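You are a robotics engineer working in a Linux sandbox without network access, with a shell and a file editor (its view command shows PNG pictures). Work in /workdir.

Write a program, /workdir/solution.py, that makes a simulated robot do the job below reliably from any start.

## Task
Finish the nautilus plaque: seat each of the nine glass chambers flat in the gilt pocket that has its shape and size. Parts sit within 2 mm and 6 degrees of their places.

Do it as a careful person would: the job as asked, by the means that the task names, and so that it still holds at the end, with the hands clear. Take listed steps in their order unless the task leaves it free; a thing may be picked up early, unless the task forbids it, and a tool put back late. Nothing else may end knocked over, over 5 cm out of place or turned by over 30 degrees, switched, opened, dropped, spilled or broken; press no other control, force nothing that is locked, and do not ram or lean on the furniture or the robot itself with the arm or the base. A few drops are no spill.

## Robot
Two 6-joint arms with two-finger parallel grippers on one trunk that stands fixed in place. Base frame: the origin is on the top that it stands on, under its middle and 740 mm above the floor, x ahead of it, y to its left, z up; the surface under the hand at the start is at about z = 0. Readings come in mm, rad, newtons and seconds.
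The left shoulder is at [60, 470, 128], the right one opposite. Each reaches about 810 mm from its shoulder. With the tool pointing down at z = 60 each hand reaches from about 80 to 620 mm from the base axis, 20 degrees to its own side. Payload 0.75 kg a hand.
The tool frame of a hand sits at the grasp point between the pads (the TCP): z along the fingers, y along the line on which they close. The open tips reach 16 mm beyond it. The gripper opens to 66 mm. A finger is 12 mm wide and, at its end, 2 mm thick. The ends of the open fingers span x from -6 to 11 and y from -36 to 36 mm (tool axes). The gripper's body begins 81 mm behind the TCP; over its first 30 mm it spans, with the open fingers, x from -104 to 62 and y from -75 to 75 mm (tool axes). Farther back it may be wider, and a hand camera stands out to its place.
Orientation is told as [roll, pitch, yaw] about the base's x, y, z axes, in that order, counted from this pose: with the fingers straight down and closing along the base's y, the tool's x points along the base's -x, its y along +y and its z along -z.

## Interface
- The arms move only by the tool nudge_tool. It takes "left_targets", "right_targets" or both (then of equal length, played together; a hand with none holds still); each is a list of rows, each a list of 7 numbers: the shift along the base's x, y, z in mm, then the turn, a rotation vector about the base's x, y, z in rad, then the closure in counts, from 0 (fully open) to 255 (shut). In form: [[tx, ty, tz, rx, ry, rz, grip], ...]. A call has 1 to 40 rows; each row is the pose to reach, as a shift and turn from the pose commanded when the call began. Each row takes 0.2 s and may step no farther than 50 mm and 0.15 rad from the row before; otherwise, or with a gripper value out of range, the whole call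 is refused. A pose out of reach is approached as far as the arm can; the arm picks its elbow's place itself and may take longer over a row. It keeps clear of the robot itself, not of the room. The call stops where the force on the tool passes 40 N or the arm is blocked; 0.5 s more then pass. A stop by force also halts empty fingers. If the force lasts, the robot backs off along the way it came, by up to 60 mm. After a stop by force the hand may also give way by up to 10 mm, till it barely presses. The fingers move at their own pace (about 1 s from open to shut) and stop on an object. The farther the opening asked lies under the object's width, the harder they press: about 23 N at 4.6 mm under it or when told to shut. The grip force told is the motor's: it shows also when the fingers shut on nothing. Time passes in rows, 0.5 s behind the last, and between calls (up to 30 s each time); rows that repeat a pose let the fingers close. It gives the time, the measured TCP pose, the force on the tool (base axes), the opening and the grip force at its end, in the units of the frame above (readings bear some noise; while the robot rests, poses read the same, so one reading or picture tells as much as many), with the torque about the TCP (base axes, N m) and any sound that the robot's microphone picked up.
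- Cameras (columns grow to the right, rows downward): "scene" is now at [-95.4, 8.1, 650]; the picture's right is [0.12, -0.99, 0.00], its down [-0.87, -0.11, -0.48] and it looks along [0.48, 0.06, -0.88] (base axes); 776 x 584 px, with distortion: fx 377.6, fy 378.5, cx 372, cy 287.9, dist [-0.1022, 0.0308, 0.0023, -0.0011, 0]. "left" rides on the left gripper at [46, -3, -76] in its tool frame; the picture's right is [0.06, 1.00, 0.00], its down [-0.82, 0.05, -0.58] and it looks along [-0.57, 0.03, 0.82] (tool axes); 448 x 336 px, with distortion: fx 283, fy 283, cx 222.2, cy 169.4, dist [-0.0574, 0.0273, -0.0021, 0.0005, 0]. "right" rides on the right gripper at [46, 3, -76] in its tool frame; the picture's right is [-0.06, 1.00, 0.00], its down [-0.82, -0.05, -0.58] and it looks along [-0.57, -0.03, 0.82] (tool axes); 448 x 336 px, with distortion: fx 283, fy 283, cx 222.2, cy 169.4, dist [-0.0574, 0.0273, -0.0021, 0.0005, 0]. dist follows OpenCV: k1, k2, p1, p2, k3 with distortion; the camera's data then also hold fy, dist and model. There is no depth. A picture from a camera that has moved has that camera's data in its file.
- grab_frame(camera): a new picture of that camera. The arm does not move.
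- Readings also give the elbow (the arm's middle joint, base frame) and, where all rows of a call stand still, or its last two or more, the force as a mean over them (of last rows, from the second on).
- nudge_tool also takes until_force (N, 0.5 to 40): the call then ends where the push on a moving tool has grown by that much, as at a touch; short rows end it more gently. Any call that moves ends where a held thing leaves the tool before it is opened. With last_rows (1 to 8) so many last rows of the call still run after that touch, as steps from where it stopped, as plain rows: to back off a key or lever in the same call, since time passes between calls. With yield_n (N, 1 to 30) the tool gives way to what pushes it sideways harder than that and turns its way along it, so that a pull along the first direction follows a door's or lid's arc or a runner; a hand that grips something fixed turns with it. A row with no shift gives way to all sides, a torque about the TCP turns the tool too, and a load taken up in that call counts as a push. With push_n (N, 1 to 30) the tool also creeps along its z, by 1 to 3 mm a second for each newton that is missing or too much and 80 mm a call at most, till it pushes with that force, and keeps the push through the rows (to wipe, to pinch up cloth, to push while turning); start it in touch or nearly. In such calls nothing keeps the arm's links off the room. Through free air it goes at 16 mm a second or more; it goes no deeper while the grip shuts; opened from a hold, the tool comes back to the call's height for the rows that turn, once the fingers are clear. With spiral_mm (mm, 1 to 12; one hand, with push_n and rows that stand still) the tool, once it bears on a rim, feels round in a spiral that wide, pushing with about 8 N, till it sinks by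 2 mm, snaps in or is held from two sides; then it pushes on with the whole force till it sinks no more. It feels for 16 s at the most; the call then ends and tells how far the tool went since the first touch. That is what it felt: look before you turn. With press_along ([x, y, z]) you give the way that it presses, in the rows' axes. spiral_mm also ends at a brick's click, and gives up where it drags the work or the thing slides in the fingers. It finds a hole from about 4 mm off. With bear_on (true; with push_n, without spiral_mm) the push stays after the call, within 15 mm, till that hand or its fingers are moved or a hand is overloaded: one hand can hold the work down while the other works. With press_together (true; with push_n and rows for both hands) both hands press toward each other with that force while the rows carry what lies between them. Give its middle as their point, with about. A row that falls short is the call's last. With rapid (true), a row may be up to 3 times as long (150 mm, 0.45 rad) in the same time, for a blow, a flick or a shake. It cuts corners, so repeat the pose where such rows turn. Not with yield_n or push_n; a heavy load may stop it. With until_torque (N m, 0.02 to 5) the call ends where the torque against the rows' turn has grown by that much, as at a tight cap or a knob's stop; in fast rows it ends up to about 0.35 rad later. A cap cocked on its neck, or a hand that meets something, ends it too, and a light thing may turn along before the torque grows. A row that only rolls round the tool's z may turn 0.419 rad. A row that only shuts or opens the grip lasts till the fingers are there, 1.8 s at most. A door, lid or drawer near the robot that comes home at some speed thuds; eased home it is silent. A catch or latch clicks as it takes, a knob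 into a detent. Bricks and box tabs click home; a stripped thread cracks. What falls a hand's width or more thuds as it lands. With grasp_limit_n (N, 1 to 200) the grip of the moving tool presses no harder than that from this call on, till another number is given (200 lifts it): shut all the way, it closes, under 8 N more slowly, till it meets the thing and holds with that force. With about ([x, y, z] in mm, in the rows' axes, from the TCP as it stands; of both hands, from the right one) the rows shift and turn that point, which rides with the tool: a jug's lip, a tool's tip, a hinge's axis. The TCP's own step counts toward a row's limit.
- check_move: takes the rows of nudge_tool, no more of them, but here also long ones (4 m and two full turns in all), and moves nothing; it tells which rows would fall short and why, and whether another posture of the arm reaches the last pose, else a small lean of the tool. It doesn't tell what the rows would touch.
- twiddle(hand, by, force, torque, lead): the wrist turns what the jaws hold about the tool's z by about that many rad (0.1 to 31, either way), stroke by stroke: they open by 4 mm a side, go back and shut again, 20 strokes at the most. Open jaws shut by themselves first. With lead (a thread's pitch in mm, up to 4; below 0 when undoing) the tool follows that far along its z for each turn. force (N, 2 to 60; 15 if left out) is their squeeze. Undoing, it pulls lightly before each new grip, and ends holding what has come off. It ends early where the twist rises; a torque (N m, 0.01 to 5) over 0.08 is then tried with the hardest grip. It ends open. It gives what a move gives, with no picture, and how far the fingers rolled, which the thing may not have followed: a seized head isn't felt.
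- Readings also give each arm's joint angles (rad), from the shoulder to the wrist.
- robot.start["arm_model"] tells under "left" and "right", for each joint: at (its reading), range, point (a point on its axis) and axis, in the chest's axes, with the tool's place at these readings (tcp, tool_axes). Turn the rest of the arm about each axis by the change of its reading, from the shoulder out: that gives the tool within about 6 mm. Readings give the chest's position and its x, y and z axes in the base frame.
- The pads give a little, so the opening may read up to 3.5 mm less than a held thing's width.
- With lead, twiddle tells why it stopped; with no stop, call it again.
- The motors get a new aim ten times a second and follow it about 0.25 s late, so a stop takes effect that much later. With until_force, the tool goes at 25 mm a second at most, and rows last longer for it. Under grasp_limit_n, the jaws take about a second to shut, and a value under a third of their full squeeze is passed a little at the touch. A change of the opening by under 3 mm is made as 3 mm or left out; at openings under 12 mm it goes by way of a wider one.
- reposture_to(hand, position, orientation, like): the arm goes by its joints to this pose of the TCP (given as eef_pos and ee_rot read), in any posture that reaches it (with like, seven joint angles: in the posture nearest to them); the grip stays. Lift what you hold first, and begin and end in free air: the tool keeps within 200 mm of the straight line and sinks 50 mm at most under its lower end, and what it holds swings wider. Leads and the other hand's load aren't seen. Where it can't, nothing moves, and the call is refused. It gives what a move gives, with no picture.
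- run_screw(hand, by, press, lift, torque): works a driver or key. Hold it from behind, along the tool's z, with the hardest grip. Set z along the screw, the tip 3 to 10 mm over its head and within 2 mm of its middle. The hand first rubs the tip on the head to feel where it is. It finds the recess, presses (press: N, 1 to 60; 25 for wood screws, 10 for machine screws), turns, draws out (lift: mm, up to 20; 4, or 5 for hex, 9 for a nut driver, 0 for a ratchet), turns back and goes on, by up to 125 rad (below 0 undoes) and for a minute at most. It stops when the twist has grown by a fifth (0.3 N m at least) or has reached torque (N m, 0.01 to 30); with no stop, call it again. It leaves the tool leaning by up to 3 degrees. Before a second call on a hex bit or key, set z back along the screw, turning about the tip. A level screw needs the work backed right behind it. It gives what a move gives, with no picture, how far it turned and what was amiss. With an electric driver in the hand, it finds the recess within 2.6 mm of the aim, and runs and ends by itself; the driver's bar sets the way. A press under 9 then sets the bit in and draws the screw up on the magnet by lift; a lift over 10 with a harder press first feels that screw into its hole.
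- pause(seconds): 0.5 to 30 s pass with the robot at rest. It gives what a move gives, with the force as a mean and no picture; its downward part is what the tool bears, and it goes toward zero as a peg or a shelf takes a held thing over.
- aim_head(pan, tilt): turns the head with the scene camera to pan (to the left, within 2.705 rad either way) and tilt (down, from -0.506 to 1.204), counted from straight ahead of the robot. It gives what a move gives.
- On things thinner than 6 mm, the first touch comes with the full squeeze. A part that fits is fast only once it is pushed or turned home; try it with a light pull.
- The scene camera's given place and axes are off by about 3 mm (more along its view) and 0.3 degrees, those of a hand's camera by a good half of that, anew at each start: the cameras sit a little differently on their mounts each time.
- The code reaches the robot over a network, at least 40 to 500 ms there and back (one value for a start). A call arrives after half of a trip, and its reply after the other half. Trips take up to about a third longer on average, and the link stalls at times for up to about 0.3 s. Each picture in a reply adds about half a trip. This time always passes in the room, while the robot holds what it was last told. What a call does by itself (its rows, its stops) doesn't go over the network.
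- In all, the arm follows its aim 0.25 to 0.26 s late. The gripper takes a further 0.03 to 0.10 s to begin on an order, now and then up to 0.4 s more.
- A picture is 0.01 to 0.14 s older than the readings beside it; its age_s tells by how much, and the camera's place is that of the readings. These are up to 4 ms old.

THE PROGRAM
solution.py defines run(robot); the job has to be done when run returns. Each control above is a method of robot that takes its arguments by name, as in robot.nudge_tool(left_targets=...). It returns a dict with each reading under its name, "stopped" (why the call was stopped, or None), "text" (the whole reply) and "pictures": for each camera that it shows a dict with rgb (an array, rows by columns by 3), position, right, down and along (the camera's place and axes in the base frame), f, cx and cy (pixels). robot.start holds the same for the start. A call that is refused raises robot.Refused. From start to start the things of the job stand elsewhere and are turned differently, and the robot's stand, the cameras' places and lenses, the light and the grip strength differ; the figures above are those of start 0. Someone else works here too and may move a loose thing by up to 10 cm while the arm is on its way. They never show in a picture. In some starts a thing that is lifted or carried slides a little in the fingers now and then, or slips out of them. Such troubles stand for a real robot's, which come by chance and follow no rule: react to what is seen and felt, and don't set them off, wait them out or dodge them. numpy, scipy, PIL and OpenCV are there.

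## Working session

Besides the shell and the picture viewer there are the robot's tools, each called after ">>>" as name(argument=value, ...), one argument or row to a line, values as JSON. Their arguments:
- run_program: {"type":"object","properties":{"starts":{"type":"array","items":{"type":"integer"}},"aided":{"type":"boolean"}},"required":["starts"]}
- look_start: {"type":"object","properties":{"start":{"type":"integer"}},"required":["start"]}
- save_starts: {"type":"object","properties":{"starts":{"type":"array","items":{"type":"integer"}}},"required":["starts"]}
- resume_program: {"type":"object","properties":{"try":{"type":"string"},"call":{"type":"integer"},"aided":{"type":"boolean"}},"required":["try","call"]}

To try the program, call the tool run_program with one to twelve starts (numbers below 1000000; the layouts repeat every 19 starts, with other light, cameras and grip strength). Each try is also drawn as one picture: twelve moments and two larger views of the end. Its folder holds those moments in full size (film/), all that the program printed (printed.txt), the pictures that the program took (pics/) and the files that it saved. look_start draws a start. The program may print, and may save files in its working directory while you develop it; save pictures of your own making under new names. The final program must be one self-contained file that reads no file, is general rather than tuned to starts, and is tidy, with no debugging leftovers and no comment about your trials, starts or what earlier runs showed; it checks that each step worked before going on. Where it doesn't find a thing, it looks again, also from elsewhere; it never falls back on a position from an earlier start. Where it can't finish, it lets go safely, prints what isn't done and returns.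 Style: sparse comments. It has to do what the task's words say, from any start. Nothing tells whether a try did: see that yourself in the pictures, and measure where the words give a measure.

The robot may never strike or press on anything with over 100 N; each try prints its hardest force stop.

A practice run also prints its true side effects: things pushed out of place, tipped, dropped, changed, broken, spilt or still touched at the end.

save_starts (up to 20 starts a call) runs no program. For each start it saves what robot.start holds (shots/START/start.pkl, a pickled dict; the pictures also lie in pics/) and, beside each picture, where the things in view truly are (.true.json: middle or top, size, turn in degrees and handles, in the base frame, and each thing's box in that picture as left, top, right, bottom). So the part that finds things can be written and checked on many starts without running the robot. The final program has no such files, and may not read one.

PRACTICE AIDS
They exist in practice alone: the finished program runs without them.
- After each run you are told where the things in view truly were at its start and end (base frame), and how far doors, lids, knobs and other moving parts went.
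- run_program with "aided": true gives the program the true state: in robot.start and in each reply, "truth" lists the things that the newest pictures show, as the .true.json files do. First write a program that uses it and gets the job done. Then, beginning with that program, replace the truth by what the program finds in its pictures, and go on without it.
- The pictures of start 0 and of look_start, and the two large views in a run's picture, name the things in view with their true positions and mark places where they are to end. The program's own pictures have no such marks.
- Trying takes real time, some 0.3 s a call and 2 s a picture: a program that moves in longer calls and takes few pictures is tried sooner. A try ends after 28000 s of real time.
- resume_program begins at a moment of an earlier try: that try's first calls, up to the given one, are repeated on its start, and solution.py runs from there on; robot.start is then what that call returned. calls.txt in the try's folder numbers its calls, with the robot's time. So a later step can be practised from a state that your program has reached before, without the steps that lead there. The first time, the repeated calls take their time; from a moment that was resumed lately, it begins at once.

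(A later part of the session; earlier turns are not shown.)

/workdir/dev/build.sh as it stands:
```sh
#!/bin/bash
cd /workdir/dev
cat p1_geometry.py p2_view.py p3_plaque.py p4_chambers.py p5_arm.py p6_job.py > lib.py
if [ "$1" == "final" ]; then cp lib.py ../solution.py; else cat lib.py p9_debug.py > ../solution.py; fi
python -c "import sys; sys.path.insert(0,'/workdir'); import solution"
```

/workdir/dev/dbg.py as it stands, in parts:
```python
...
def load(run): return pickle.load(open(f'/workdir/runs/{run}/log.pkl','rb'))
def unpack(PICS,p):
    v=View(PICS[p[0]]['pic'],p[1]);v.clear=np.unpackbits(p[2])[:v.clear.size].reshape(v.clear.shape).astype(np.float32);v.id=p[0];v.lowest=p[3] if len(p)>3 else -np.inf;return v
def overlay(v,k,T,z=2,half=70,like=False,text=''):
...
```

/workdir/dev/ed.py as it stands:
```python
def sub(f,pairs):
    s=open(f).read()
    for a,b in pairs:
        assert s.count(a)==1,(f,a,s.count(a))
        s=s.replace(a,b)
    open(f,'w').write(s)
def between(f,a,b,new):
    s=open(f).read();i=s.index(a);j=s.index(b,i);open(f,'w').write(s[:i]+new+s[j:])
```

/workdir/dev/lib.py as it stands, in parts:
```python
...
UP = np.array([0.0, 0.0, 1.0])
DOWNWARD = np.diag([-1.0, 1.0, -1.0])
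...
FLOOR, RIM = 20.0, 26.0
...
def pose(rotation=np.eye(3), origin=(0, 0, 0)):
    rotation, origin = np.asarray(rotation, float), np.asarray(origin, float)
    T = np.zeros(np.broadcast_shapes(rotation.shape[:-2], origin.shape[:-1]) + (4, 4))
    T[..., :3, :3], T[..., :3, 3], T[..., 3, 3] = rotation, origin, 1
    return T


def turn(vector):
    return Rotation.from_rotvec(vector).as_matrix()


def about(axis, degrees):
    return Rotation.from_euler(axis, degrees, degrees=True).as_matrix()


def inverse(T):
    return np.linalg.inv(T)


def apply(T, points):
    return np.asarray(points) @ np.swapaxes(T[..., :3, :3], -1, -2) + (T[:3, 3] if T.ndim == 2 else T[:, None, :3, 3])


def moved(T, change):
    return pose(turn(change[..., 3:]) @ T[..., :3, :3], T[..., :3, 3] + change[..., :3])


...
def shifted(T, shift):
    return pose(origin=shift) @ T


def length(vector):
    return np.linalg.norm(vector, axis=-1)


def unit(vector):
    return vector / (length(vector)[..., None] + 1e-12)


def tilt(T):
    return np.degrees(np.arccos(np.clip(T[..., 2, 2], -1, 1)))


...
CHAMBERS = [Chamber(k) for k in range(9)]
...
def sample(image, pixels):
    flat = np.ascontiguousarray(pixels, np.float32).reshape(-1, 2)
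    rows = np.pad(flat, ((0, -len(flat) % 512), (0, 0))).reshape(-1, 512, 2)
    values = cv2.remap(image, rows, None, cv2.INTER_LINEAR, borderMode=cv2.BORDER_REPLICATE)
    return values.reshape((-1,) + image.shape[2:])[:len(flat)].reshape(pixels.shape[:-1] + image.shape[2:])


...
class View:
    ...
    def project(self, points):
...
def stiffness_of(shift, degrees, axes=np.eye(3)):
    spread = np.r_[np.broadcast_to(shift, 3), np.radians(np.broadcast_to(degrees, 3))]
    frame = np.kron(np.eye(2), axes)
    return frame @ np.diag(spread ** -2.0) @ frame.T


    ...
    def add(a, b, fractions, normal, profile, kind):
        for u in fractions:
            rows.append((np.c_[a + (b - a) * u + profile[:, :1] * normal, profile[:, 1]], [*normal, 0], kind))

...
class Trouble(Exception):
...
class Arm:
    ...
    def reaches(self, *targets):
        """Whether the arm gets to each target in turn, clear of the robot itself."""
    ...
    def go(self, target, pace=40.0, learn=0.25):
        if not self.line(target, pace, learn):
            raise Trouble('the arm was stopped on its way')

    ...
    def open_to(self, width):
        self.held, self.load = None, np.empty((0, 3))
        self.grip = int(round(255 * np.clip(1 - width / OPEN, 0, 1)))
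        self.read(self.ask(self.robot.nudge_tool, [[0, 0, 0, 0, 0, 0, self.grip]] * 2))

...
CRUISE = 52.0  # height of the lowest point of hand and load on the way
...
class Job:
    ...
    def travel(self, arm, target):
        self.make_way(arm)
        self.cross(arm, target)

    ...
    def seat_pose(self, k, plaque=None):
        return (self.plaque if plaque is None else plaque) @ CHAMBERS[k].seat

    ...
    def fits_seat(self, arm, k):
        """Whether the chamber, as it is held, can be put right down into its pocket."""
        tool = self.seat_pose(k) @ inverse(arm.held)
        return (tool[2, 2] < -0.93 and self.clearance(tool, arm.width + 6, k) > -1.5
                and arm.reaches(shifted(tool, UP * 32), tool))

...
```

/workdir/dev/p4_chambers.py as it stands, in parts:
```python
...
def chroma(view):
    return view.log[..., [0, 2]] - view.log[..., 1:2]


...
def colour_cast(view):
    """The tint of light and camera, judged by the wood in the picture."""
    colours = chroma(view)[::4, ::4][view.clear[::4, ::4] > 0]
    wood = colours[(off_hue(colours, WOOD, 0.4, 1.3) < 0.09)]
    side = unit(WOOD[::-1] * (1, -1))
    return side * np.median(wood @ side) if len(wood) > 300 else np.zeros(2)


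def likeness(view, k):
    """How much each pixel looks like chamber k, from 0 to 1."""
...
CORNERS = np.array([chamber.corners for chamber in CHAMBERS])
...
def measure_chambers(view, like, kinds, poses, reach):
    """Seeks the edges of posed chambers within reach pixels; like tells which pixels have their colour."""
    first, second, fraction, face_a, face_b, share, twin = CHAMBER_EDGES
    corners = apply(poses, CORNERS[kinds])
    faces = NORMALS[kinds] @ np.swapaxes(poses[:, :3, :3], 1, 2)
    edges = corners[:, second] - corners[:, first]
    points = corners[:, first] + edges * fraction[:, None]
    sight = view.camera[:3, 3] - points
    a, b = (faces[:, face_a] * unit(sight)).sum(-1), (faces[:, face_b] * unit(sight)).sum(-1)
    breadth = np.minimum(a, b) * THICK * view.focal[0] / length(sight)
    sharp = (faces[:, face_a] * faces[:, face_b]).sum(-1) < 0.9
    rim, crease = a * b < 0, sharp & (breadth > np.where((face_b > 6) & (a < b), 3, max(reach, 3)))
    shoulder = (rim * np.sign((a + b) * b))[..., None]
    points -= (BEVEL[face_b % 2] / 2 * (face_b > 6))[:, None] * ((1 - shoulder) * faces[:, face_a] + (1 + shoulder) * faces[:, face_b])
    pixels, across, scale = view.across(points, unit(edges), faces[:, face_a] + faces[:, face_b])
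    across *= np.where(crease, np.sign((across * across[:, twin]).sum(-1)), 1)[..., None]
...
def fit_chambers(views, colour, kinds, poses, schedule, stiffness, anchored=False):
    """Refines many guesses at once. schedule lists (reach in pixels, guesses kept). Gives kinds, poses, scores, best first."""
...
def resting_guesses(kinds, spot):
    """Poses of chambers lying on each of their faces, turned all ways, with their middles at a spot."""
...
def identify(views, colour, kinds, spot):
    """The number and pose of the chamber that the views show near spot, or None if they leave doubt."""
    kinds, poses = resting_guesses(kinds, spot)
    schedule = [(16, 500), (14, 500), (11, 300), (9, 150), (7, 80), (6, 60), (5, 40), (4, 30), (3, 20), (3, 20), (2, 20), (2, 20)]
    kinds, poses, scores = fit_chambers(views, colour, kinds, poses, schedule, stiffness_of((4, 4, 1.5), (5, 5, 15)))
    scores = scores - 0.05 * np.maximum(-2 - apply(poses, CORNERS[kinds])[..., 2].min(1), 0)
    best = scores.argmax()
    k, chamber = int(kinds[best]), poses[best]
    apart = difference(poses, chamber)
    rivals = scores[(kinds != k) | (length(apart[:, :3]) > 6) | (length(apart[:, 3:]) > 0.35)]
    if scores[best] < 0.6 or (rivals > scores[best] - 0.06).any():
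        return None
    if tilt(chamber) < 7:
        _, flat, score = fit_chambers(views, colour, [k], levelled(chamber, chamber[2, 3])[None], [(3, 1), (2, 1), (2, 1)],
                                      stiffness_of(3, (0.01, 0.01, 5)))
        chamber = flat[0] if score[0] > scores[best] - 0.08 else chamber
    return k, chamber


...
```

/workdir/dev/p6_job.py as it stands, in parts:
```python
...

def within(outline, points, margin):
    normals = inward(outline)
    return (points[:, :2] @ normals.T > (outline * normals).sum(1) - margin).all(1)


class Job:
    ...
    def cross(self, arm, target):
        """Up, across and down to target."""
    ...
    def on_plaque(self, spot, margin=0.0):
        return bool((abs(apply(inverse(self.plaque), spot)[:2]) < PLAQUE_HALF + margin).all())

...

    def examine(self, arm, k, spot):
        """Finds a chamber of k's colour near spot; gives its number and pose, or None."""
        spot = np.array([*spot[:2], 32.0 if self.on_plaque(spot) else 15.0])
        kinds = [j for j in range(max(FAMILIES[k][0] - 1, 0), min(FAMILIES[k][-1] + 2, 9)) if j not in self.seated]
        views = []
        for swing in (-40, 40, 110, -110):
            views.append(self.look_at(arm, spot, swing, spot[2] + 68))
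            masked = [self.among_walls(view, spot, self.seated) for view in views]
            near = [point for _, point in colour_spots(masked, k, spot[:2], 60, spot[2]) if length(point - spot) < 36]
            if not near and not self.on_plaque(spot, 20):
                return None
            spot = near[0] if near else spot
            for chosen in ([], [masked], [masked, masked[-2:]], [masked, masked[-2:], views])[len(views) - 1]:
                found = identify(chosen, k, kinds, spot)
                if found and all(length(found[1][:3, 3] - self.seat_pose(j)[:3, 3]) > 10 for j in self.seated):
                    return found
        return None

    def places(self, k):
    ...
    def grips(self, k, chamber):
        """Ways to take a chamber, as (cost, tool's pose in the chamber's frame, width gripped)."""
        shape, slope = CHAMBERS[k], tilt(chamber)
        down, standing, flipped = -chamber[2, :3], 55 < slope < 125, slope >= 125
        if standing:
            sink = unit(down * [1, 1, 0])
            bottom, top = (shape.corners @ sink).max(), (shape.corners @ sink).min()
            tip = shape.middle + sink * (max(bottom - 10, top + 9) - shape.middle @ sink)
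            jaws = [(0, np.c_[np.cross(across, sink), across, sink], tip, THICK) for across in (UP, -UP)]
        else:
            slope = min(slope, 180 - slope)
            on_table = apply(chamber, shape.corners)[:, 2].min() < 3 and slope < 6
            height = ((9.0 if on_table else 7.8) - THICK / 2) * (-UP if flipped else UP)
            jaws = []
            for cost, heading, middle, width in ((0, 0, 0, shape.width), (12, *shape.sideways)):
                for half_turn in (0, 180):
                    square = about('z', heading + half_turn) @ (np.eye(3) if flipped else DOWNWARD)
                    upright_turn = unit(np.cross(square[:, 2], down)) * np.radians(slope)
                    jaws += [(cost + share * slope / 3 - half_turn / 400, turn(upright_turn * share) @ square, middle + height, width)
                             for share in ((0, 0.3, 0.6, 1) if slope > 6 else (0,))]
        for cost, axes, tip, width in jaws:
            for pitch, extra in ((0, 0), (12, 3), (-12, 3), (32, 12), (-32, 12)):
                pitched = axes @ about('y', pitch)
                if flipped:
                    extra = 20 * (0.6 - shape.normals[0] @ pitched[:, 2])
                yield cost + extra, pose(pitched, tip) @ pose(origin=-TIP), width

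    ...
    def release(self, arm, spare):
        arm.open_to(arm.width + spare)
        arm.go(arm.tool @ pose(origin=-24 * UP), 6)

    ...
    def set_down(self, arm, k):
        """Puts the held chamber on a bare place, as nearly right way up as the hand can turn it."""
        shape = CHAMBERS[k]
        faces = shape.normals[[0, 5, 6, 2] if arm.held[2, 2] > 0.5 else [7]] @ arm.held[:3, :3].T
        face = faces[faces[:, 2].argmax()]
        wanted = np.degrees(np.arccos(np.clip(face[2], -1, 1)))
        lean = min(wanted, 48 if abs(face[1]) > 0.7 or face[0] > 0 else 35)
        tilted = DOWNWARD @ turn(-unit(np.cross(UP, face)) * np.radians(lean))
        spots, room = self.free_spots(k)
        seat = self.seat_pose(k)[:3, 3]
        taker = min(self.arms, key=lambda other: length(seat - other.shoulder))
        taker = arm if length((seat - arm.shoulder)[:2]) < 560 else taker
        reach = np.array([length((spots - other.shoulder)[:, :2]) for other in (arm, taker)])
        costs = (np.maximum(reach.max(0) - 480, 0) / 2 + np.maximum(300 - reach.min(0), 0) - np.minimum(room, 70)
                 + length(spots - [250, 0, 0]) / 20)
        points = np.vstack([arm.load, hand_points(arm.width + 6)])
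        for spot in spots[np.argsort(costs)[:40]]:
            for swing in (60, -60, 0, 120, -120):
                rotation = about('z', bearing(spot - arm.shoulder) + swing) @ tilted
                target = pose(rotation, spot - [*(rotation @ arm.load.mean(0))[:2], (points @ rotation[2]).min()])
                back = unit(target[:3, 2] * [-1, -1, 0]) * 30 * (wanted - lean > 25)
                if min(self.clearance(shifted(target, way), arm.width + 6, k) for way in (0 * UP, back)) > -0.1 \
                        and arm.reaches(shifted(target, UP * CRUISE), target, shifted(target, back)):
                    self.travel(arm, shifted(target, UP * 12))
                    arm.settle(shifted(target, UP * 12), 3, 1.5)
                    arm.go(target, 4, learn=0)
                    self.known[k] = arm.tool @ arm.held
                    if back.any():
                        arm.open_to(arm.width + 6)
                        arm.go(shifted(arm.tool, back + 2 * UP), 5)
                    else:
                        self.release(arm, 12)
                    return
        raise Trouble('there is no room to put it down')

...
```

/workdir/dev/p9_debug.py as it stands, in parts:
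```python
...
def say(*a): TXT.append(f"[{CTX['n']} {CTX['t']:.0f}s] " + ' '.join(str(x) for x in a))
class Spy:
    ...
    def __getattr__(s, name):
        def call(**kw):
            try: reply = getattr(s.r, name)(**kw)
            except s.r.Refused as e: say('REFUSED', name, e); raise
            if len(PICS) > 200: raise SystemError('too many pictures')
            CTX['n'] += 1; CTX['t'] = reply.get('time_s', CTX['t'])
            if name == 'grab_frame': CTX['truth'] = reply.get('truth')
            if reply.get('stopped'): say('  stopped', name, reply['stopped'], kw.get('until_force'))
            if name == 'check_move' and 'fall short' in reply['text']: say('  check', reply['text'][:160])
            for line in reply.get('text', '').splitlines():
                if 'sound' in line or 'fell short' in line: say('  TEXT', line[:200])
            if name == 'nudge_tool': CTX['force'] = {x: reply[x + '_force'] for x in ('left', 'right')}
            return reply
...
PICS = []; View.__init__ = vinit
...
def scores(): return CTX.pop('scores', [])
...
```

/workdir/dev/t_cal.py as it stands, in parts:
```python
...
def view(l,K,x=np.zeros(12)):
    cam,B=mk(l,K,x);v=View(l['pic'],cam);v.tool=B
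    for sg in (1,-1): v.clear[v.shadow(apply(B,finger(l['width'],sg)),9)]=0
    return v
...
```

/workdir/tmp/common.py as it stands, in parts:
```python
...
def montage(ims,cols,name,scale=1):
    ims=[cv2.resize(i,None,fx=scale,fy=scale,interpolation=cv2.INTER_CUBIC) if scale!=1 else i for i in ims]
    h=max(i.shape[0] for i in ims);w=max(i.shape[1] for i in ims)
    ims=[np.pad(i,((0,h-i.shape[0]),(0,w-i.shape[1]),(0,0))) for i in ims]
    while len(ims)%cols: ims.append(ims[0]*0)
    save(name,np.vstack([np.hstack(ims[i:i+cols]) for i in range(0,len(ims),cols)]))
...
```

View /workdir/dev/m1.png

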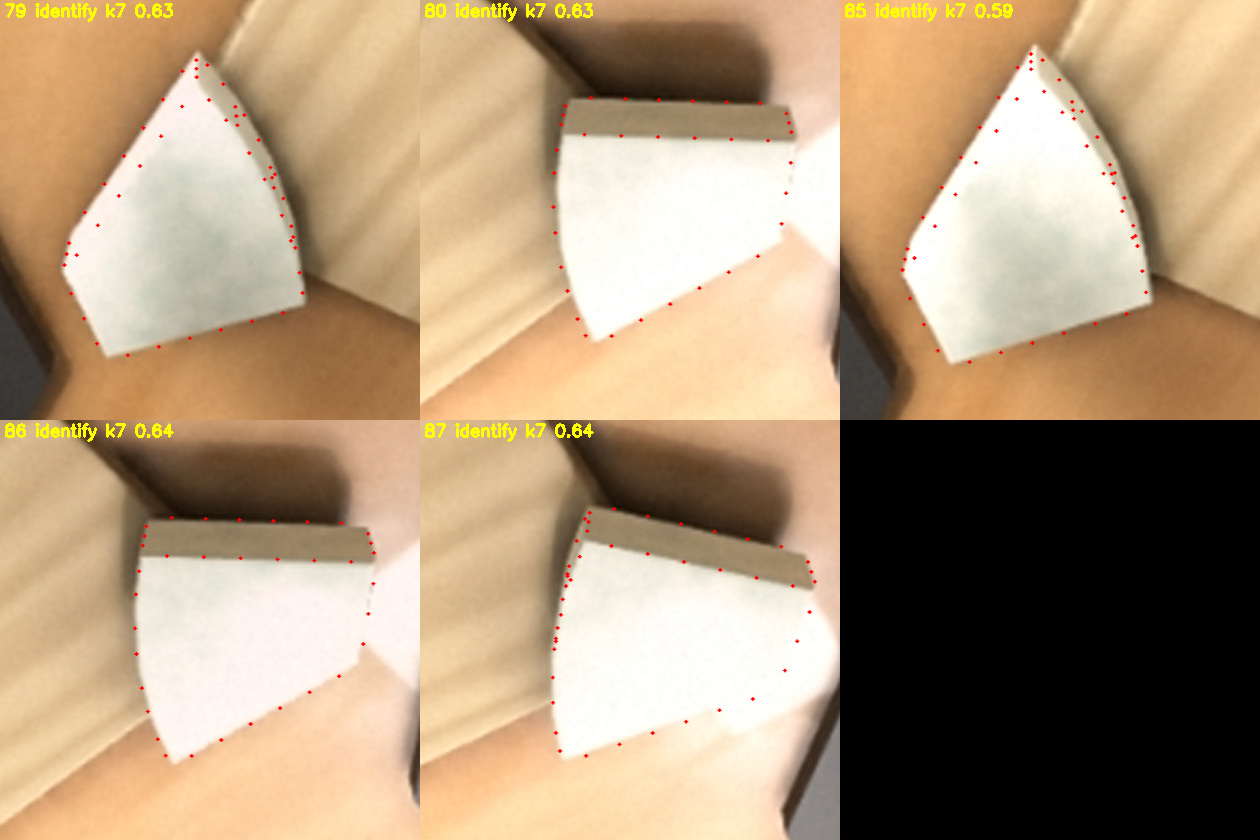

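```bash
cd /workdir/dev; cat > e1.py <<'EOF'
from ed import *
sub('p4_chambers.py',[("if scores[best] < 0.6 or","if scores[best] < (0.6 if len(views) < 3 else 0.5) or")])
sub('p9_debug.py',[("len(PICS) > 200","len(PICS) > 330")])
EOF
python e1.py
cat > p8_drop.py <<'EOF'

_insert = Job.insert; DROPPED = set(); RNG = []
def insert(s, arm, k):
    if not RNG: RNG.append(np.random.default_rng(int(np.asarray(s.robot.start['pictures']['scene']['rgb']).sum())))
    rng = RNG[0]
    if k not in DROPPED and rng.random() < 0.7 and s.fits_seat(arm, k):
        DROPPED.add(k)
        for _ in range(20):
            r = rng.choice([5, 14, 60]); d = np.r_[rng.uniform(-r, r, 2), CRUISE - FLOOR, 0, 0, rng.uniform(-1, 1) * r / 60]
            T = moved(s.seat_pose(k), d) @ inverse(arm.held)
            if arm.reaches(T): break
        s.travel(arm, T); arm.open_to(66); arm.go(shifted(arm.tool, 15 * UP)); arm.open_to(0)
        say('TEST DROP', k, d)
        raise Trouble('test drop')
    DROPPED.add(k)
    return _insert(s, arm, k)
Job.insert = insert
EOF
./build.sh; cat lib.py p8_drop.py p9_debug.py > ../solution.py; python -c "import sys; sys.path.insert(0,'/workdir'); import solution"
```

```text
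(no output)
```

>>> run_program(
  starts=[61,64],
  aided=true,
)

```text
start 61: the program ran to its end; ended at 1187 s after 619 calls; force stops 0; side effects: none; picture: runs/021_start61/film.png
truly, at the start (base frame, mm): teal glass chamber middle [209.0, 149.0, 16.0], turned 117.0 degrees; teal glass chamber middle [245.0, -150.0, 16.0], turned 85.0 degrees; teal glass chamber middle [284.0, 226.0, 16.0], turned 98.0 degrees; blue glass chamber middle [150.0, -173.0, 14.0], turned 1.0 degrees; blue glass chamber middle [203.0, 325.0, 16.0], turned -60.0 degrees; green glass chamber middle [233.0, -255.0, 16.0], turned -167.0 degrees; green glass chamber middle [341.0, 158.0, 15.0], turned -61.0 degrees; white glass chamber middle [246.0, -358.0, 16.0], turned -29.0 degrees; brown glass chamber middle [352.0, 341.0, 13.0], turned -32.0 degrees; right glass chamber board middle [248.0, -255.0, 4.0], turned -90.0 degrees; left glass chamber board middle [248.0, 245.0, 4.0], turned -90.0 degrees
truly, at the end (base frame, mm): teal glass chamber middle [267.0, -42.0, 28.0], turned -90.0 degrees; teal glass chamber middle [292.0, -38.0, 28.0], turned -90.0 degrees; teal glass chamber middle [305.0, -15.0, 28.0], turned -91.0 degrees; blue glass chamber middle [307.0, 19.0, 28.0], turned -90.0 degrees; blue glass chamber middle [291.0, 42.0, 28.0], turned -91.0 degrees; green glass chamber middle [249.0, 51.0, 28.0], turned -91.0 degrees; green glass chamber middle [215.0, 42.0, 28.0], turned -90.0 degrees; white glass chamber middle [198.0, 4.0, 28.0], turned -90.0 degrees; brown glass chamber middle [199.0, -45.0, 28.0], turned -90.0 degrees; right glass chamber board middle [248.0, -255.0, 4.0], turned -90.0 degrees; left glass chamber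 board middle [248.0, 245.0, 4.0], turned -90.0 degrees
chamber 1: test drop
chamber 2: test drop
chamber 3: test drop
chamber 5: test drop
chamber 6: test drop
chamber 9: test drop
all nine chambers are seated
calls 619 pics 153 sim 1187 real 879

start 64: the program ran to its end; ended at 1787 s after 963 calls; force stops 0; side effects: none; picture: runs/021_start64/film.png
truly, at the start (base frame, mm): teal glass chamber middle [219.0, 202.0, 16.0], turned 129.0 degrees; teal glass chamber middle [168.0, -144.0, 16.0], turned 97.0 degrees; teal glass chamber middle [165.0, 238.0, 16.0], turned -122.0 degrees; blue glass chamber middle [198.0, -224.0, 16.0], turned -155.0 degrees; blue glass chamber middle [183.0, 325.0, 16.0], turned 54.0 degrees; green glass chamber middle [175.0, -316.0, 16.0], turned -38.0 degrees; green glass chamber middle [348.0, 188.0, 14.0], turned 29.0 degrees; white glass chamber middle [240.0, -159.0, 16.0], turned -86.0 degrees; brown glass chamber middle [328.0, 325.0, 16.0], turned -34.0 degrees; right glass chamber board middle [257.0, -247.0, 4.0], turned -89.0 degrees; left glass chamber board middle [256.0, 254.0, 4.0], turned -96.0 degrees
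truly, at the end (base frame, mm): teal glass chamber middle [271.0, -38.0, 28.0], turned -91.0 degrees; teal glass chamber middle [296.0, -35.0, 28.0], turned -91.0 degrees; teal glass chamber middle [309.0, -12.0, 28.0], turned -91.0 degrees; blue glass chamber middle [312.0, 22.0, 28.0], turned -91.0 degrees; blue glass chamber middle [296.0, 46.0, 28.0], turned -91.0 degrees; green glass chamber middle [254.0, 54.0, 28.0], turned -91.0 degrees; green glass chamber middle [221.0, 46.0, 28.0], turned -91.0 degrees; white glass chamber middle [204.0, 8.0, 28.0], turned -90.0 degrees; brown glass chamber middle [204.0, -40.0, 28.0], turned -91.0 degrees; left glass chamber board middle [256.0, 254.0, 4.0], turned -96.0 degrees; right glass chamber board middle [257.0, -247.0, 4.0], turned -89.0 degrees
chamber 3: test drop
chamber 4: test drop
chamber 5: test drop
chamber 7: test drop
chamber 8: test drop
chamber 9: the grip has the wrong width
chamber 9: test drop
all nine chambers are seated
calls 963 pics 223 sim 1787 real 1324
```

```bash
cd /workdir/dev; cat > pl.py <<'EOF'
from dbg import *
for run in sys.argv[1:]:
    PICS,LOG=load(run);last=None
    for i,P in enumerate(PICS):
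        for t in P['truth'] or []:
            if 'plaque' in t['name'] and (t['centre'],t['yaw'])!=last: last=(t['centre'],t['yaw']);print(run,i,P['n'],last)
EOF
python pl.py 021_start64; cd ../runs; for r in 021*; do echo $r; grep -E "TROUBLE|stopped|SET_DOWN|examine failed|does not fit|REFIND|TEXT|REFUSED|TEST|identify.*None|INSERT False" $r/trace.txt | grep -v -E "pick TR|insert TR" | cut -c1-100; done
```

```text
021_start64 1 8 ([248.0, -5.0, 13.0], -90.0)
021_start64 178 777 ([253.0, -1.0, 13.0], -91.0)
021_start61
[58 135s] TEST DROP 0 [-23.2  -26.77  32.     0.     0.     0.08]
[139 292s] TEST DROP 1 [24.1   2.94 32.    0.    0.   -0.27]
[206 414s] TEST DROP 2 [-1.74  3.79 32.    0.    0.    0.01]
[221 448s]  identify pics [51, 52] [2, 3] [0.55] None
[337 660s] TEST DROP 4 [-18.64 -52.62  32.     0.     0.     0.15]
[407 792s] TEST DROP 5 [ 9.38  2.3  32.    0.    0.    0.18]
[560 1064s] TEST DROP 8 [-2.85 -3.56 32.    0.    0.    0.  ]
021_start64
[132 262s] TEST DROP 2 [ 38.94 -27.68  32.     0.     0.     0.59]
[157 305s]  does not fit seat
[157 305s] INSERT False
[167 326s] SET_DOWN 
[231 427s] TEST DROP 3 [ 55.36 -53.56  32.     0.     0.    -0.64]
[254 465s]  does not fit seat
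[254 465s] INSERT False
[263 481s] SET_DOWN 
[331 603s] TEST DROP 4 [-12.04   9.69  32.     0.     0.     0.06]
[439 794s] TEST DROP 6 [18.56 59.3  32.    0.    0.    0.7 ]
[466 843s]  does not fit seat
[466 843s] INSERT False
[477 865s] SET_DOWN 
[498 896s]  does not fit seat
[498 896s] INSERT False
[511 921s] SET_DOWN 
[531 957s]  does not fit seat
[531 957s] INSERT False
[542 978s] SET_DOWN 
[561 1006s]  does not fit seat
[561 1006s] INSERT False
[571 1029s] SET_DOWN 
[592 1068s]  does not fit seat
[592 1068s] INSERT False
[603 1089s] SET_DOWN 
[623 1127s]  does not fit seat
[623 1127s] INSERT False
[633 1149s] SET_DOWN 
[656 1189s]  does not fit seat
[656 1189s] INSERT False
[666 1214s] SET_DOWN 
[695 1270s] TEST DROP 7 [13.36  7.92 32.    0.    0.    0.03]
[750 1372s]  identify pics [170, 171] [8] [0.56] None
[753 1377s]  identify pics [170, 171, 172] [8] [0.43] None
[798 1461s] TEST DROP 8 [-46.25   9.84  32.     0.     0.     0.12]
[883 1625s]  does not fit seat
[883 1625s] INSERT False
[893 1647s] SET_DOWN 
```

```bash
cd /workdir/runs; awk '/TEST DROP 6/{f=1} /TEST DROP 7/{f=0} f' 021_start64/trace.txt | grep -E "identify|grip |in_hand|done" | cut -c1-185 | head -26; echo; awk '/done with 7/{f=1} /TEST DROP 8/{f=0} f' 021_start64/trace.txt | grep -v -E "  check|settled" | cut -c1-165 | head -50
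```

```text
[450 817s]  identify pics [107, 108] [6, 7] [0.92] (6, array([245.24, 142.96,  16.58]), 179.2, 'low', 8.3)
[451 817s]  grip left 6 [-0.85  0.    0.53] [ 0.53 -0.    0.85] 40.8 12
[466 843s]   in_hand pic 112 [0.75, 0.75, 0.75] at [-0.18 -0.36 -0.49] pitch 31.9 vs seat [  25.17  102.22   19.48 -147.41  101.54    0.04] 40.0 T [246, 152, 46] 22.0 180
[485 879s]  identify pics [114, 115] [6, 7] [0.88] (6, array([100.12, 125.88,   8.72]), 179.2, 'low', 0.4)
[486 879s]  grip left 6 [-0.98  0.    0.21] [ 0.21 -0.    0.98] 40.8 12
[498 896s]   in_hand pic 119 [0.7, 0.7, 0.7] at [-0.81 -0.38  2.16] pitch 11.1 vs seat [-121.54   83.28    9.84  160.13  -72.55    2.36] 40.0 T [98, 133, 37] 41.0 180
[520 940s]  identify pics [121, 122] [6, 7] [0.94] (6, array([411.66, 158.07,   8.46]), 177.8, 'low', -0.2)
[521 940s]  grip left 6 [-0.85  0.    0.53] [ 0.53 -0.    0.85] 40.8 12
[531 957s]   in_hand pic 125 [0.89, 0.89, 0.89] at [ 0.51 -0.22  1.37] pitch 32.0 vs seat [ 191.21  115.05    9.68 -159.67  -81.21    2.78] 40.0 T [411, 151, 37] 144.0 180
[550 992s]  identify pics [127, 128] [6, 7] [0.84] (6, array([ 99.78, 126.41,   9.06]), 179.2, 'low', 0.8)
[551 992s]  grip left 6 [-1.  0.  0.] [0. 0. 1.] 40.8 12
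[561 1006s]   in_hand pic 131 [0.78, 0.78, 0.79] at [ 0.48 -0.65  0.83] pitch -7.7 vs seat [-123.19   82.6    10.7   158.29  -74.43    4.65] 40.0 T [97, 132, 39] 39.0 180
[580 1046s]  identify pics [133, 134] [6, 7] [0.97] (6, array([412.03, 133.77,   8.45]), 178.6, 'low', -0.1)
[581 1046s]  grip left 6 [-0.85  0.    0.53] [ 0.53 -0.    0.85] 40.8 12
[592 1068s]   in_hand pic 137 [0.72, 0.72, 0.72] at [ 2.62 -0.49  0.19] pitch 32.2 vs seat [ 193.46   93.13   10.52 -150.83   96.18    2.06] 40.0 T [414, 143, 38] 26.0 180
[612 1107s]  identify pics [139, 140] [6, 7] [0.89] (6, array([ 84.06, 123.23,   9.09]), 179.2, 'low', 0.8)
[613 1107s]  grip left 6 [-0.85  0.    0.53] [ 0.53 -0.    0.85] 40.8 12
[623 1127s]   in_hand pic 143 [0.82, 0.83, 0.81] at [ 0.9  -0.21 -0.31] pitch 32.4 vs seat [-138.41   82.61    8.74 -146.96 -103.02    3.12] 40.0 T [84, 117, 36] 161.0 180
[642 1167s]  identify pics [145, 146] [6, 7] [0.92] (6, array([405.91, 157.48,   8.27]), 177.8, 'low', -0.5)
[643 1167s]  grip left 6 [ 0.85  0.   -0.53] [0.53 0.   0.85] 40.8 12
[656 1189s]   in_hand pic 150 [0.8, 0.8, 0.81] at [-0.03 -0.41  1.54] pitch -32.8 vs seat [ 186.06  117.84    9.3  -159.12  -83.29    4.04] 40.0 T [405, 152, 37] 145.0 180
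[668 1218s] =========== done with 6 False
[677 1246s]  identify pics [152, 153] [6, 7, 8] [0.81, 0.78] (7, array([ 237.66, -150.73,   15.45]), 0.0, 'low', 7.5)
[678 1246s]  grip right 7 [-1.  0.  0.] [ 0.  0. -1.] 44.4 12
[688 1260s]   in_hand pic 156 [0.83, 0.83, 0.83] at [-0.71  0.2  -1.89] pitch 0.3 vs seat [  41.06 -161.66   14.73   -0.47    0.17    4.81] 43.6 T [240, -158, 43] -85.0 1

[743 1352s] =========== done with 7 True
[744 1359s]    line True 40 0.25 [-0.08 -0.72  1.48  0.05  0.08 -0.04] [-7.2, -1.7, -3.0]
[746 1366s]    line True 40 0.25 [ 0.91 -0.9   0.74 -0.17  0.04 -0.3 ] [-2.5, -11.2, -2.0]
[749 1372s]    line True 40 0.25 [ 0.11 -0.73  0.18 -0.02  0.19  0.05] [-3.7, -9.0, -1.5]
[750 1372s]  identify pics [170, 171] [8] [0.56] None
[752 1377s]    line True 40 0.25 [ 1.1  -0.98 -0.83 -0.25 -0.11 -0.29] [-4.6, -10.2, -0.7]
[753 1377s]  identify pics [170, 171, 172] [8] [0.43] None
[753 1377s]  identify pics [171, 172] [8] [0.73, 0.6] (8, array([192.72, -29.11,  20.36]), 3.7, 'low', 10.8)
[754 1377s]  grip right 8 [ 1. -0.  0.] [ 0.  0. -1.] 48.4 12
[756 1393s]    line True 40 0.25 [-0.47  0.11  0.39 -0.08 -0.13  0.29] [3.2, 10.6, -1.8]
[757 1394s]    line True 15 0.25 [-0.55  0.62  0.31 -0.08 -0.01 -0.1 ] [-1.6, -0.1, 3.4]
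[758 1394s]   recheck pic 173 [0.57] [ 2.52  1.79  0.75 -0.12 -0.07  3.17] tip [-0.08  3.29 31.57] T [328, 325, 16] -34.0 0
[760 1398s]    line True 8 0.25 [-0.77  1.21  0.45 -0.15  0.04  0.15] [1.3, 2.8, 3.8]
[761 1400s]    line True 5 0.0 [-1.06  1.23  1.47  0.06  0.05  0.18] [-0.4, 2.5, 8.6]
[762 1400s]   recheck pic 174 [0.63] [-2.46 -6.29  0.74  0.07 -0.02  1.05] tip [ 6.59 -3.94  0.27] T [328, 325, 16] -34.0 0
[763 1401s]    line True 5 0.5 [-0.33  1.7   0.98  0.41 -0.02  0.06] [3.7, 13.9, -0.8]
[764 1401s]   recheck pic 175 [0.66] [-0.18  4.56  4.72 -0.2   0.11 -0.9 ] tip [-2.53  1.28 -3.84] T [328, 325, 16] -34.0 0
[765 1403s]    line True 5 0.5 [ 0.07 -0.87 -1.35 -0.31  0.06  0.07] [-2.5, -11.0, -0.3]
[766 1403s]   recheck pic 176 [0.62] [-0.12  1.38  0.93 -0.15  0.04  0.03] tip [-2.25  0.75 -2.47] T [328, 325, 16] -34.0 0
[767 1405s]   shut 3.6
[767 1405s] pick TROUBLE the grip has the wrong width
[769 1408s]    line True 10 0.25 [ 0.18 -0.99 -0.44 -0.05  0.01  0.21] [0.0, 0.2, -6.7]
[772 1422s]    line True 40 0.25 [-0.02 -0.17 -1.01  0.04  0.17 -0.09] [-3.3, 0.6, -3.4]
[774 1423s] survey [249.   1.] -1 {6: [[88.0, 118.0], [192.0, 10.0], [256.0, -80.0]], 8: [[322.0, 324.0], [76.0, 104.0]]}
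[776 1430s]    line True 40 0.25 [-0.56 -1.36  0.93 -0.06 -0.23  0.52] [1.3, 0.3, 5.0]
[779 1435s]    line True 40 0.25 [ 1.4  -0.46  0.21 -0.18 -0.35 -0.2 ] [-5.5, 3.7, -1.9]
[780 1435s]  identify pics [178, 179] [8] [0.89, 0.88] (8, array([312.56, 331.27,  16.21]), 0.0, 'low', 8.2)
[781 1435s]  grip left 8 [ 1. -0.  0.] [ 0.  0. -1.] 48.4 12
[782 1439s]    line True 40 0.25 [ 1.3   0.18 -0.33 -0.1  -0.08 -0.12] [-8.1, 3.3, -0.6]
[783 1440s]    line True 15 0.25 [-0.02  0.64 -0.12 -0.01  0.05  0.04] [1.3, 0.2, 5.1]
[784 1440s]   recheck pic 180 [0.94] [-0.13  0.15 -0.25  0.02  0.05  0.43] tip [ 0.07 -0.5  31.93] T [328, 325, 16] -34.0 0
[786 1443s]    line True 8 0.25 [-0.1   0.16 -0.46  0.18  0.02 -0.26] [0.9, -0.4, 4.3]
[787 1446s]    line True 5 0.0 [ 0.41  0.24 -0.99  0.2   0.02  0.28] [1.0, -0.5, 5.4]
[788 1446s]   recheck pic 181 [0.94] [ 0.08  0.37 -0.5   0.22 -0.    0.04] tip [-0.34  0.   -0.68] T [328, 325, 16] -34.0 0
[789 1447s]   shut 47.5
[790 1449s]    line True 12 0.25 [ 0.07 -0.04 -1.16  0.01  0.02  0.29] [2.0, -1.2, -8.1]
[791 1449s]   in_hand pic 182 [0.99, 0.97, 0.97] at [ 0.13 -0.1  -0.95] pitch 0.4 vs seat [118.04 363.28  16.35  -0.14  -0.33  56.8 ] 47.5 T [328, 325, 44] -34.0 0
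[791 1449s] PICK 
[794 1451s]    line True 20 0.25 [ 0.48 -0.03 -0.44  0.07  0.1   0.14] [1.0, 0.5, -8.1]
[795 1456s]    line True 30 0.25 [-0.26  1.12 -0.09  0.08  0.18  0.01] [-1.0, 10.5, -1.5]
[797 1459s]    line True 40.0 0.25 [-0.4   0.47 -0.9  -0.16 -0.02 -0.09] [0.5, -1.6, -5.7]
[798 1461s]   shut 0.0
```

```bash
cd /workdir/dev; cat > e1.py <<'EOF'
from ed import *
sub('p6_job.py',[
("""(32, 12), (-32, 12)):""","""(36, 12), (-36, 12)):"""),
("""                if flipped:
                    extra = 20 * (0.6 - shape.normals[0] @ pitched[:, 2])
""","""                if flipped:
                    extra = 0 if pitched[2, 0] < -0.5 else 14 + extra
"""),
("""        shape = CHAMBERS[k]
        faces = shape.normals[[0, 5, 6, 2] if arm.held[2, 2] > 0.5 else [7]] @ arm.held[:3, :3].T
        face = faces[faces[:, 2].argmax()]
        wanted = np.degrees(np.arccos(np.clip(face[2], -1, 1)))
        lean = min(wanted, 48 if abs(face[1]) > 0.7 or face[0] > 0 else 35)
        tilted = DOWNWARD @ turn(-unit(np.cross(UP, face)) * np.radians(lean))
""","""        tilted, by_faces = righting(arm.held), abs(arm.held[1, 2]) > 0.7
"""),
("* 30 * (wanted - lean > 25)","* 30 * by_faces"),
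("if back.any():","if by_faces:"),
("self.release(arm, 12)","self.release(arm, 18)"),
("""def within(""",'''def righting(held):
    """The tool's attitude that turns a held chamber most nearly right way up; one that would fall back lies flat."""
    for face in (-held[:3, 2], held[:3, 2]):
        side, wanted = unit(face[:2]), np.degrees(np.arccos(np.clip(face[2], -1, 1)))
        lean = min(wanted, 48 if abs(side[1]) > 0.7 else 56 if side[0] > 0 else 38)
        if wanted - lean < 100:
            return DOWNWARD @ turn(np.array([side[1], -side[0], 0]) * np.radians(lean))


def within('''),
("""                if found and all(length(found[1][:3, 3] - self.seat_pose(j)[:3, 3]) > 10 for j in self.seated):
                    return found
        return None
""","""                if found and self.possible(*found):
                    return found
        return None
"""),
("""    def examine(""",'''    def possible(self, k, chamber):
        """Whether chamber k can lie so, without being sunk into the plaque or a seated chamber."""
        sunk = [corner[2] < FLOOR - 4 and self.on_plaque(corner, -6) for corner in apply(chamber, CHAMBERS[k].corners)]
        return not any(sunk) and all(length(chamber[:3, 3] - self.seat_pose(j)[:3, 3]) > 10 for j in self.seated)

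    def examine('''),
])
sub('p4_chambers.py',[
("""    scores = scores - 0.05 * np.maximum(-2 - apply(poses, CORNERS[kinds])[..., 2].min(1), 0)
""","""    corners = apply(poses, CORNERS[kinds])
    inner = 0.45 * corners.mean(1, keepdims=True) + 0.55 * corners
    filled = np.max([sample(likeness(view, colour), view.project(inner)).mean(1) for view in views], 0)
    scores = scores - 0.05 * np.maximum(-2 - corners[..., 2].min(1), 0) - np.maximum(0.6 - filled, 0)
""")])
EOF
python e1.py; ./build.sh; python mkset.py 021_start64 021_start61 020_start55| cut -c1-30; cat > t1.py <<'EOF'
from dbg import *
for P in (0,12,36,-36):
  for flip in (0,1):
    grip=(np.eye(3) if flip else DOWNWARD)@about('y',P);held=inverse(pose(grip));R=righting(held)
    print(P,flip,'x.z %.2f'%grip[2,0],'tilt',round(float(tilt(pose(R)@held))),'down in tool',-R[2])
held=inverse(pose(np.c_[np.cross(UP,[1,0,0]),UP,[1,0,0]]));R=righting(held);print(tilt(pose(R)@held),-R[2])
EOF
python t1.py; cat t_id.py | head -30
```

```text
021_start64 101 29 26 {'left':
021_start61 72 21 18 {'left': 
020_start55 57 12 18 {'left': 
0 0 x.z 0.00 tilt 0 down in tool [-0. -0.  1.]
0 1 x.z 0.00 tilt 180 down in tool [-0. -0.  1.]
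12 0 x.z 0.21 tilt 0 down in tool [-0.21 -0.    0.98]
12 1 x.z -0.21 tilt 180 down in tool [-0.21 -0.    0.98]
36 0 x.z 0.59 tilt 0 down in tool [-0.59 -0.    0.81]
36 1 x.z -0.59 tilt 88 down in tool [ 0.83 -0.    0.56]
-36 0 x.z -0.59 tilt 0 down in tool [ 0.59 -0.    0.81]
-36 1 x.z 0.59 tilt 180 down in tool [ 0.59 -0.    0.81]
42.00000000004801 [-0.   -0.74  0.67]
from dbg import *
import glob,lib
I=[h for f in sorted(glob.glob(sys.argv[1] if len(sys.argv)>1 else 'sets/*.pkl')) for h in pickle.load(open(f,'rb'))[1]]
F=lib.fit_chambers;R=[]
def spy(*a,**k): r=F(*a,**k);R.append(r);return r
lib.fit_chambers=spy
ims=[];done=set();E=[]
for h in I:
    t=h['t'];key=(h['run'],h['k'],t and tuple(t['centre']))
    if len(h['views'])!=2 or key in done: continue
    done.add(key);vs=[unpack({p[0]:dict(pic=pic)},p) for pic,p in h['views']];R.clear();t0=time.time()
    if h['run'][:3]=='013' and t and t['centre'][2]>26:
        for v in vs: v.lowest=RIM-1
    r=lib.identify(vs,h['colour'],h['kinds'],h['spot']);ks,Ps,sc=R[0];T=r[1] if r else Ps[0];c,yaw=truthpose(ks[0],T)
    d=difference(Ps,Ps[0]);o=(ks!=ks[0])|(length(d[:,:3])>6)|(length(d[:,3:])>.35);rival=sc[o][0] if o.any() else 0
    if h['k'] not in h['kinds']: print('   absent',h['run'],[v.id for v in vs],h['k'],h['kinds'],'FALSE POS' if r else 'none','%.2f %.2f'%(sc[0],rival));continue
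    e=np.r_[c-t['centre']-h['off'],(yaw-t['yaw']+180)%360-180,tilt(T)-t['tilt'],sc[0],sc[0]-rival];E.append(e)
    if not r or ks[0]!=h['k'] or abs(e[:3]).max()>2 or abs(e[4])>3 or e[5]<.7 or e[6]<.12:
        print(h['run'],[v.id for v in vs],h['k'],ks[0],'OK  ' if r else 'None',e,'z',t['centre'][2],'tilt',t['tilt']);ims+=[overlay(v,ks[0],T,3,45) for v in vs]
E=np.array(E);print(len(E),'median',np.median(E,0),'sd',E.std(0))
if ims: montage(ims[:30],6,'m1.png')
```

```bash
cd /workdir/dev; (python t_id.py 'sets/02*.pkl' > o1.txt &); timeout 560 python t_id.py 'sets/019*.pkl' > o2.txt; sleep 30; cut -c1-140 o1.txt o2.txt
cat > p8_flip.py <<'EOF'

_insert, _grips, _righting, _pick = Job.insert, Job.grips, righting, Job.pick; FLIP = {}; NOW = [None]
WHICH = [(0, 4, 8), (1, 5, 7), (2, 3, 6)]
def wanted(s, k): return k in WHICH[int(np.asarray(s.robot.start['pictures']['scene']['rgb']).sum()) % 3] and FLIP.get(k, 0) < 4
MIRROR = pose(about('y', 180))
def pick(s, arm, k, chamber):
    if tilt(chamber) > 150: FLIP[k] = 9
    NOW[0] = wanted(s, k); FLIP[k] = FLIP.get(k, 0) + 1
    say('TEST tilt', k, round(float(tilt(chamber))), 'mirrored' if NOW[0] else '')
    return _pick(s, arm, k, chamber)
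def grips(s, k, chamber):
    for cost, grip, width in _grips(s, k, chamber):
        yield (cost - 20 * (grip[2, 0] > 0.5) if NOW[0] and tilt(chamber) < 50 else cost), grip, width
def righting(held): return _righting(held @ MIRROR if NOW[0] else held)
def insert(s, arm, k): return False if NOW[0] else _insert(s, arm, k)
Job.insert, Job.grips, Job.pick = insert, grips, pick
EOF
cat lib.py p8_flip.py p9_debug.py > ../solution.py; python -c "import sys; sys.path.insert(0,'/workdir'); import solution"
```

```text
020_start55 [39, 40] 3 3 OK   [-0.42 -0.9  -2.13 -0.28  0.    0.91  0.3 ] z 16.0 tilt 0
020_start55 [79, 80] 7 7 OK   [-0.22 -0.1  -0.96  0.52  0.    0.63  0.17] z 16.0 tilt 0
020_start55 [92, 93] 7 7 OK   [-0.24 -0.34 -2.3  -0.55  0.    0.74  0.18] z 8.0 tilt 0
   absent 021_start61 [51, 52] 4 [2, 3] none 0.55 0.48
021_start61 [54, 55] 3 3 None [ 0.27 -0.68 -0.08  1.07 -1.69  0.65  0.25] z 14.0 tilt 19
021_start61 [82, 83] 4 4 OK   [ 0.06  0.51 -0.21 -1.62  3.03  0.83  0.18] z 30.0 tilt 10
   absent 021_start64 [158, 159] None [6, 7, 8] FALSE POS 0.92 0.61
   absent 021_start64 [170, 171] None [8] none 0.56 0.54
   absent 021_start64 [171, 172] 7 [8] none 0.73 0.53
021_start64 [200, 201] 6 6 OK   [ -0.19   0.64   1.01 -91.83   1.31   0.69   0.21] z 18.0 tilt 90
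48 median [-0.1   0.   -0.1  -0.23  0.    0.9   0.32] sd [ 0.32  0.43  0.83 66.23  0.79  0.1   0.09]
019_start50 [9, 10] 0 0 OK   [-0.18  0.09 -0.35 -0.64  0.    0.68  0.26] z 16.0 tilt 0
019_start52 [14, 15] 0 0 OK   [-0.04 -0.38  1.7  -1.17  4.65  0.77  0.18] z 16.0 tilt 0
019_start52 [59, 60] 4 4 OK   [-0.4  -1.28  0.55 -2.05  0.    0.66  0.07] z 16.0 tilt 0
019_start52 [122, 123] 8 8 OK   [-0.08 -0.48  2.15 -0.65  0.52  0.78  0.34] z 15.0 tilt 13
41 median [-0.01 -0.05  0.21 -0.17  0.    0.9   0.34] sd [0.27 0.43 0.61 2.23 0.8  0.09 0.09]
```

```bash
cd /workdir/dev; cat > t3.py <<'EOF'
from dbg import *
import glob
F=[]
for f in sorted(glob.glob('sets/0[12]*.pkl'))[3:]:
  for h in pickle.load(open(f,'rb'))[1]:
    if h['run']=='021_start61' and h['views'][0][1][0]==54:
        vs=[unpack({p[0]:dict(pic=pic)},p) for pic,p in h['views']]
        kinds,poses=resting_guesses([3],h['spot']);ks,P,s=fit_chambers(vs,3,kinds,poses,[(16,200),(14,200),(11,100),(9,50),(7,30),(5,20),(3,10),(2,5)],stiffness_of((4,4,1.5),(5,5,15)))
        montage([overlay(v,3,P[0],3,55,like=l) for v in vs for l in (0,1)],4,'m1.png')
        c=apply(P[0],CORNERS[3]);inner=.45*c.mean(0)+.55*c
        for v in vs: print(h['colour'],colour_cast(v),sample(chroma(v),v.project(inner))[7:].T)
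EOF
python t3.py
```

```text
2 [-0.01 -0.  ] [[-0.67 -0.58 -0.58 -0.56 -0.61 -0.62 -0.58]
 [ 0.17  0.17  0.17  0.15  0.17  0.18  0.16]]
2 [-0. -0.] [[-0.39 -0.59 -0.55 -0.53 -0.5  -0.33 -0.44]
 [ 0.12  0.17  0.16  0.16  0.14  0.1   0.14]]
```

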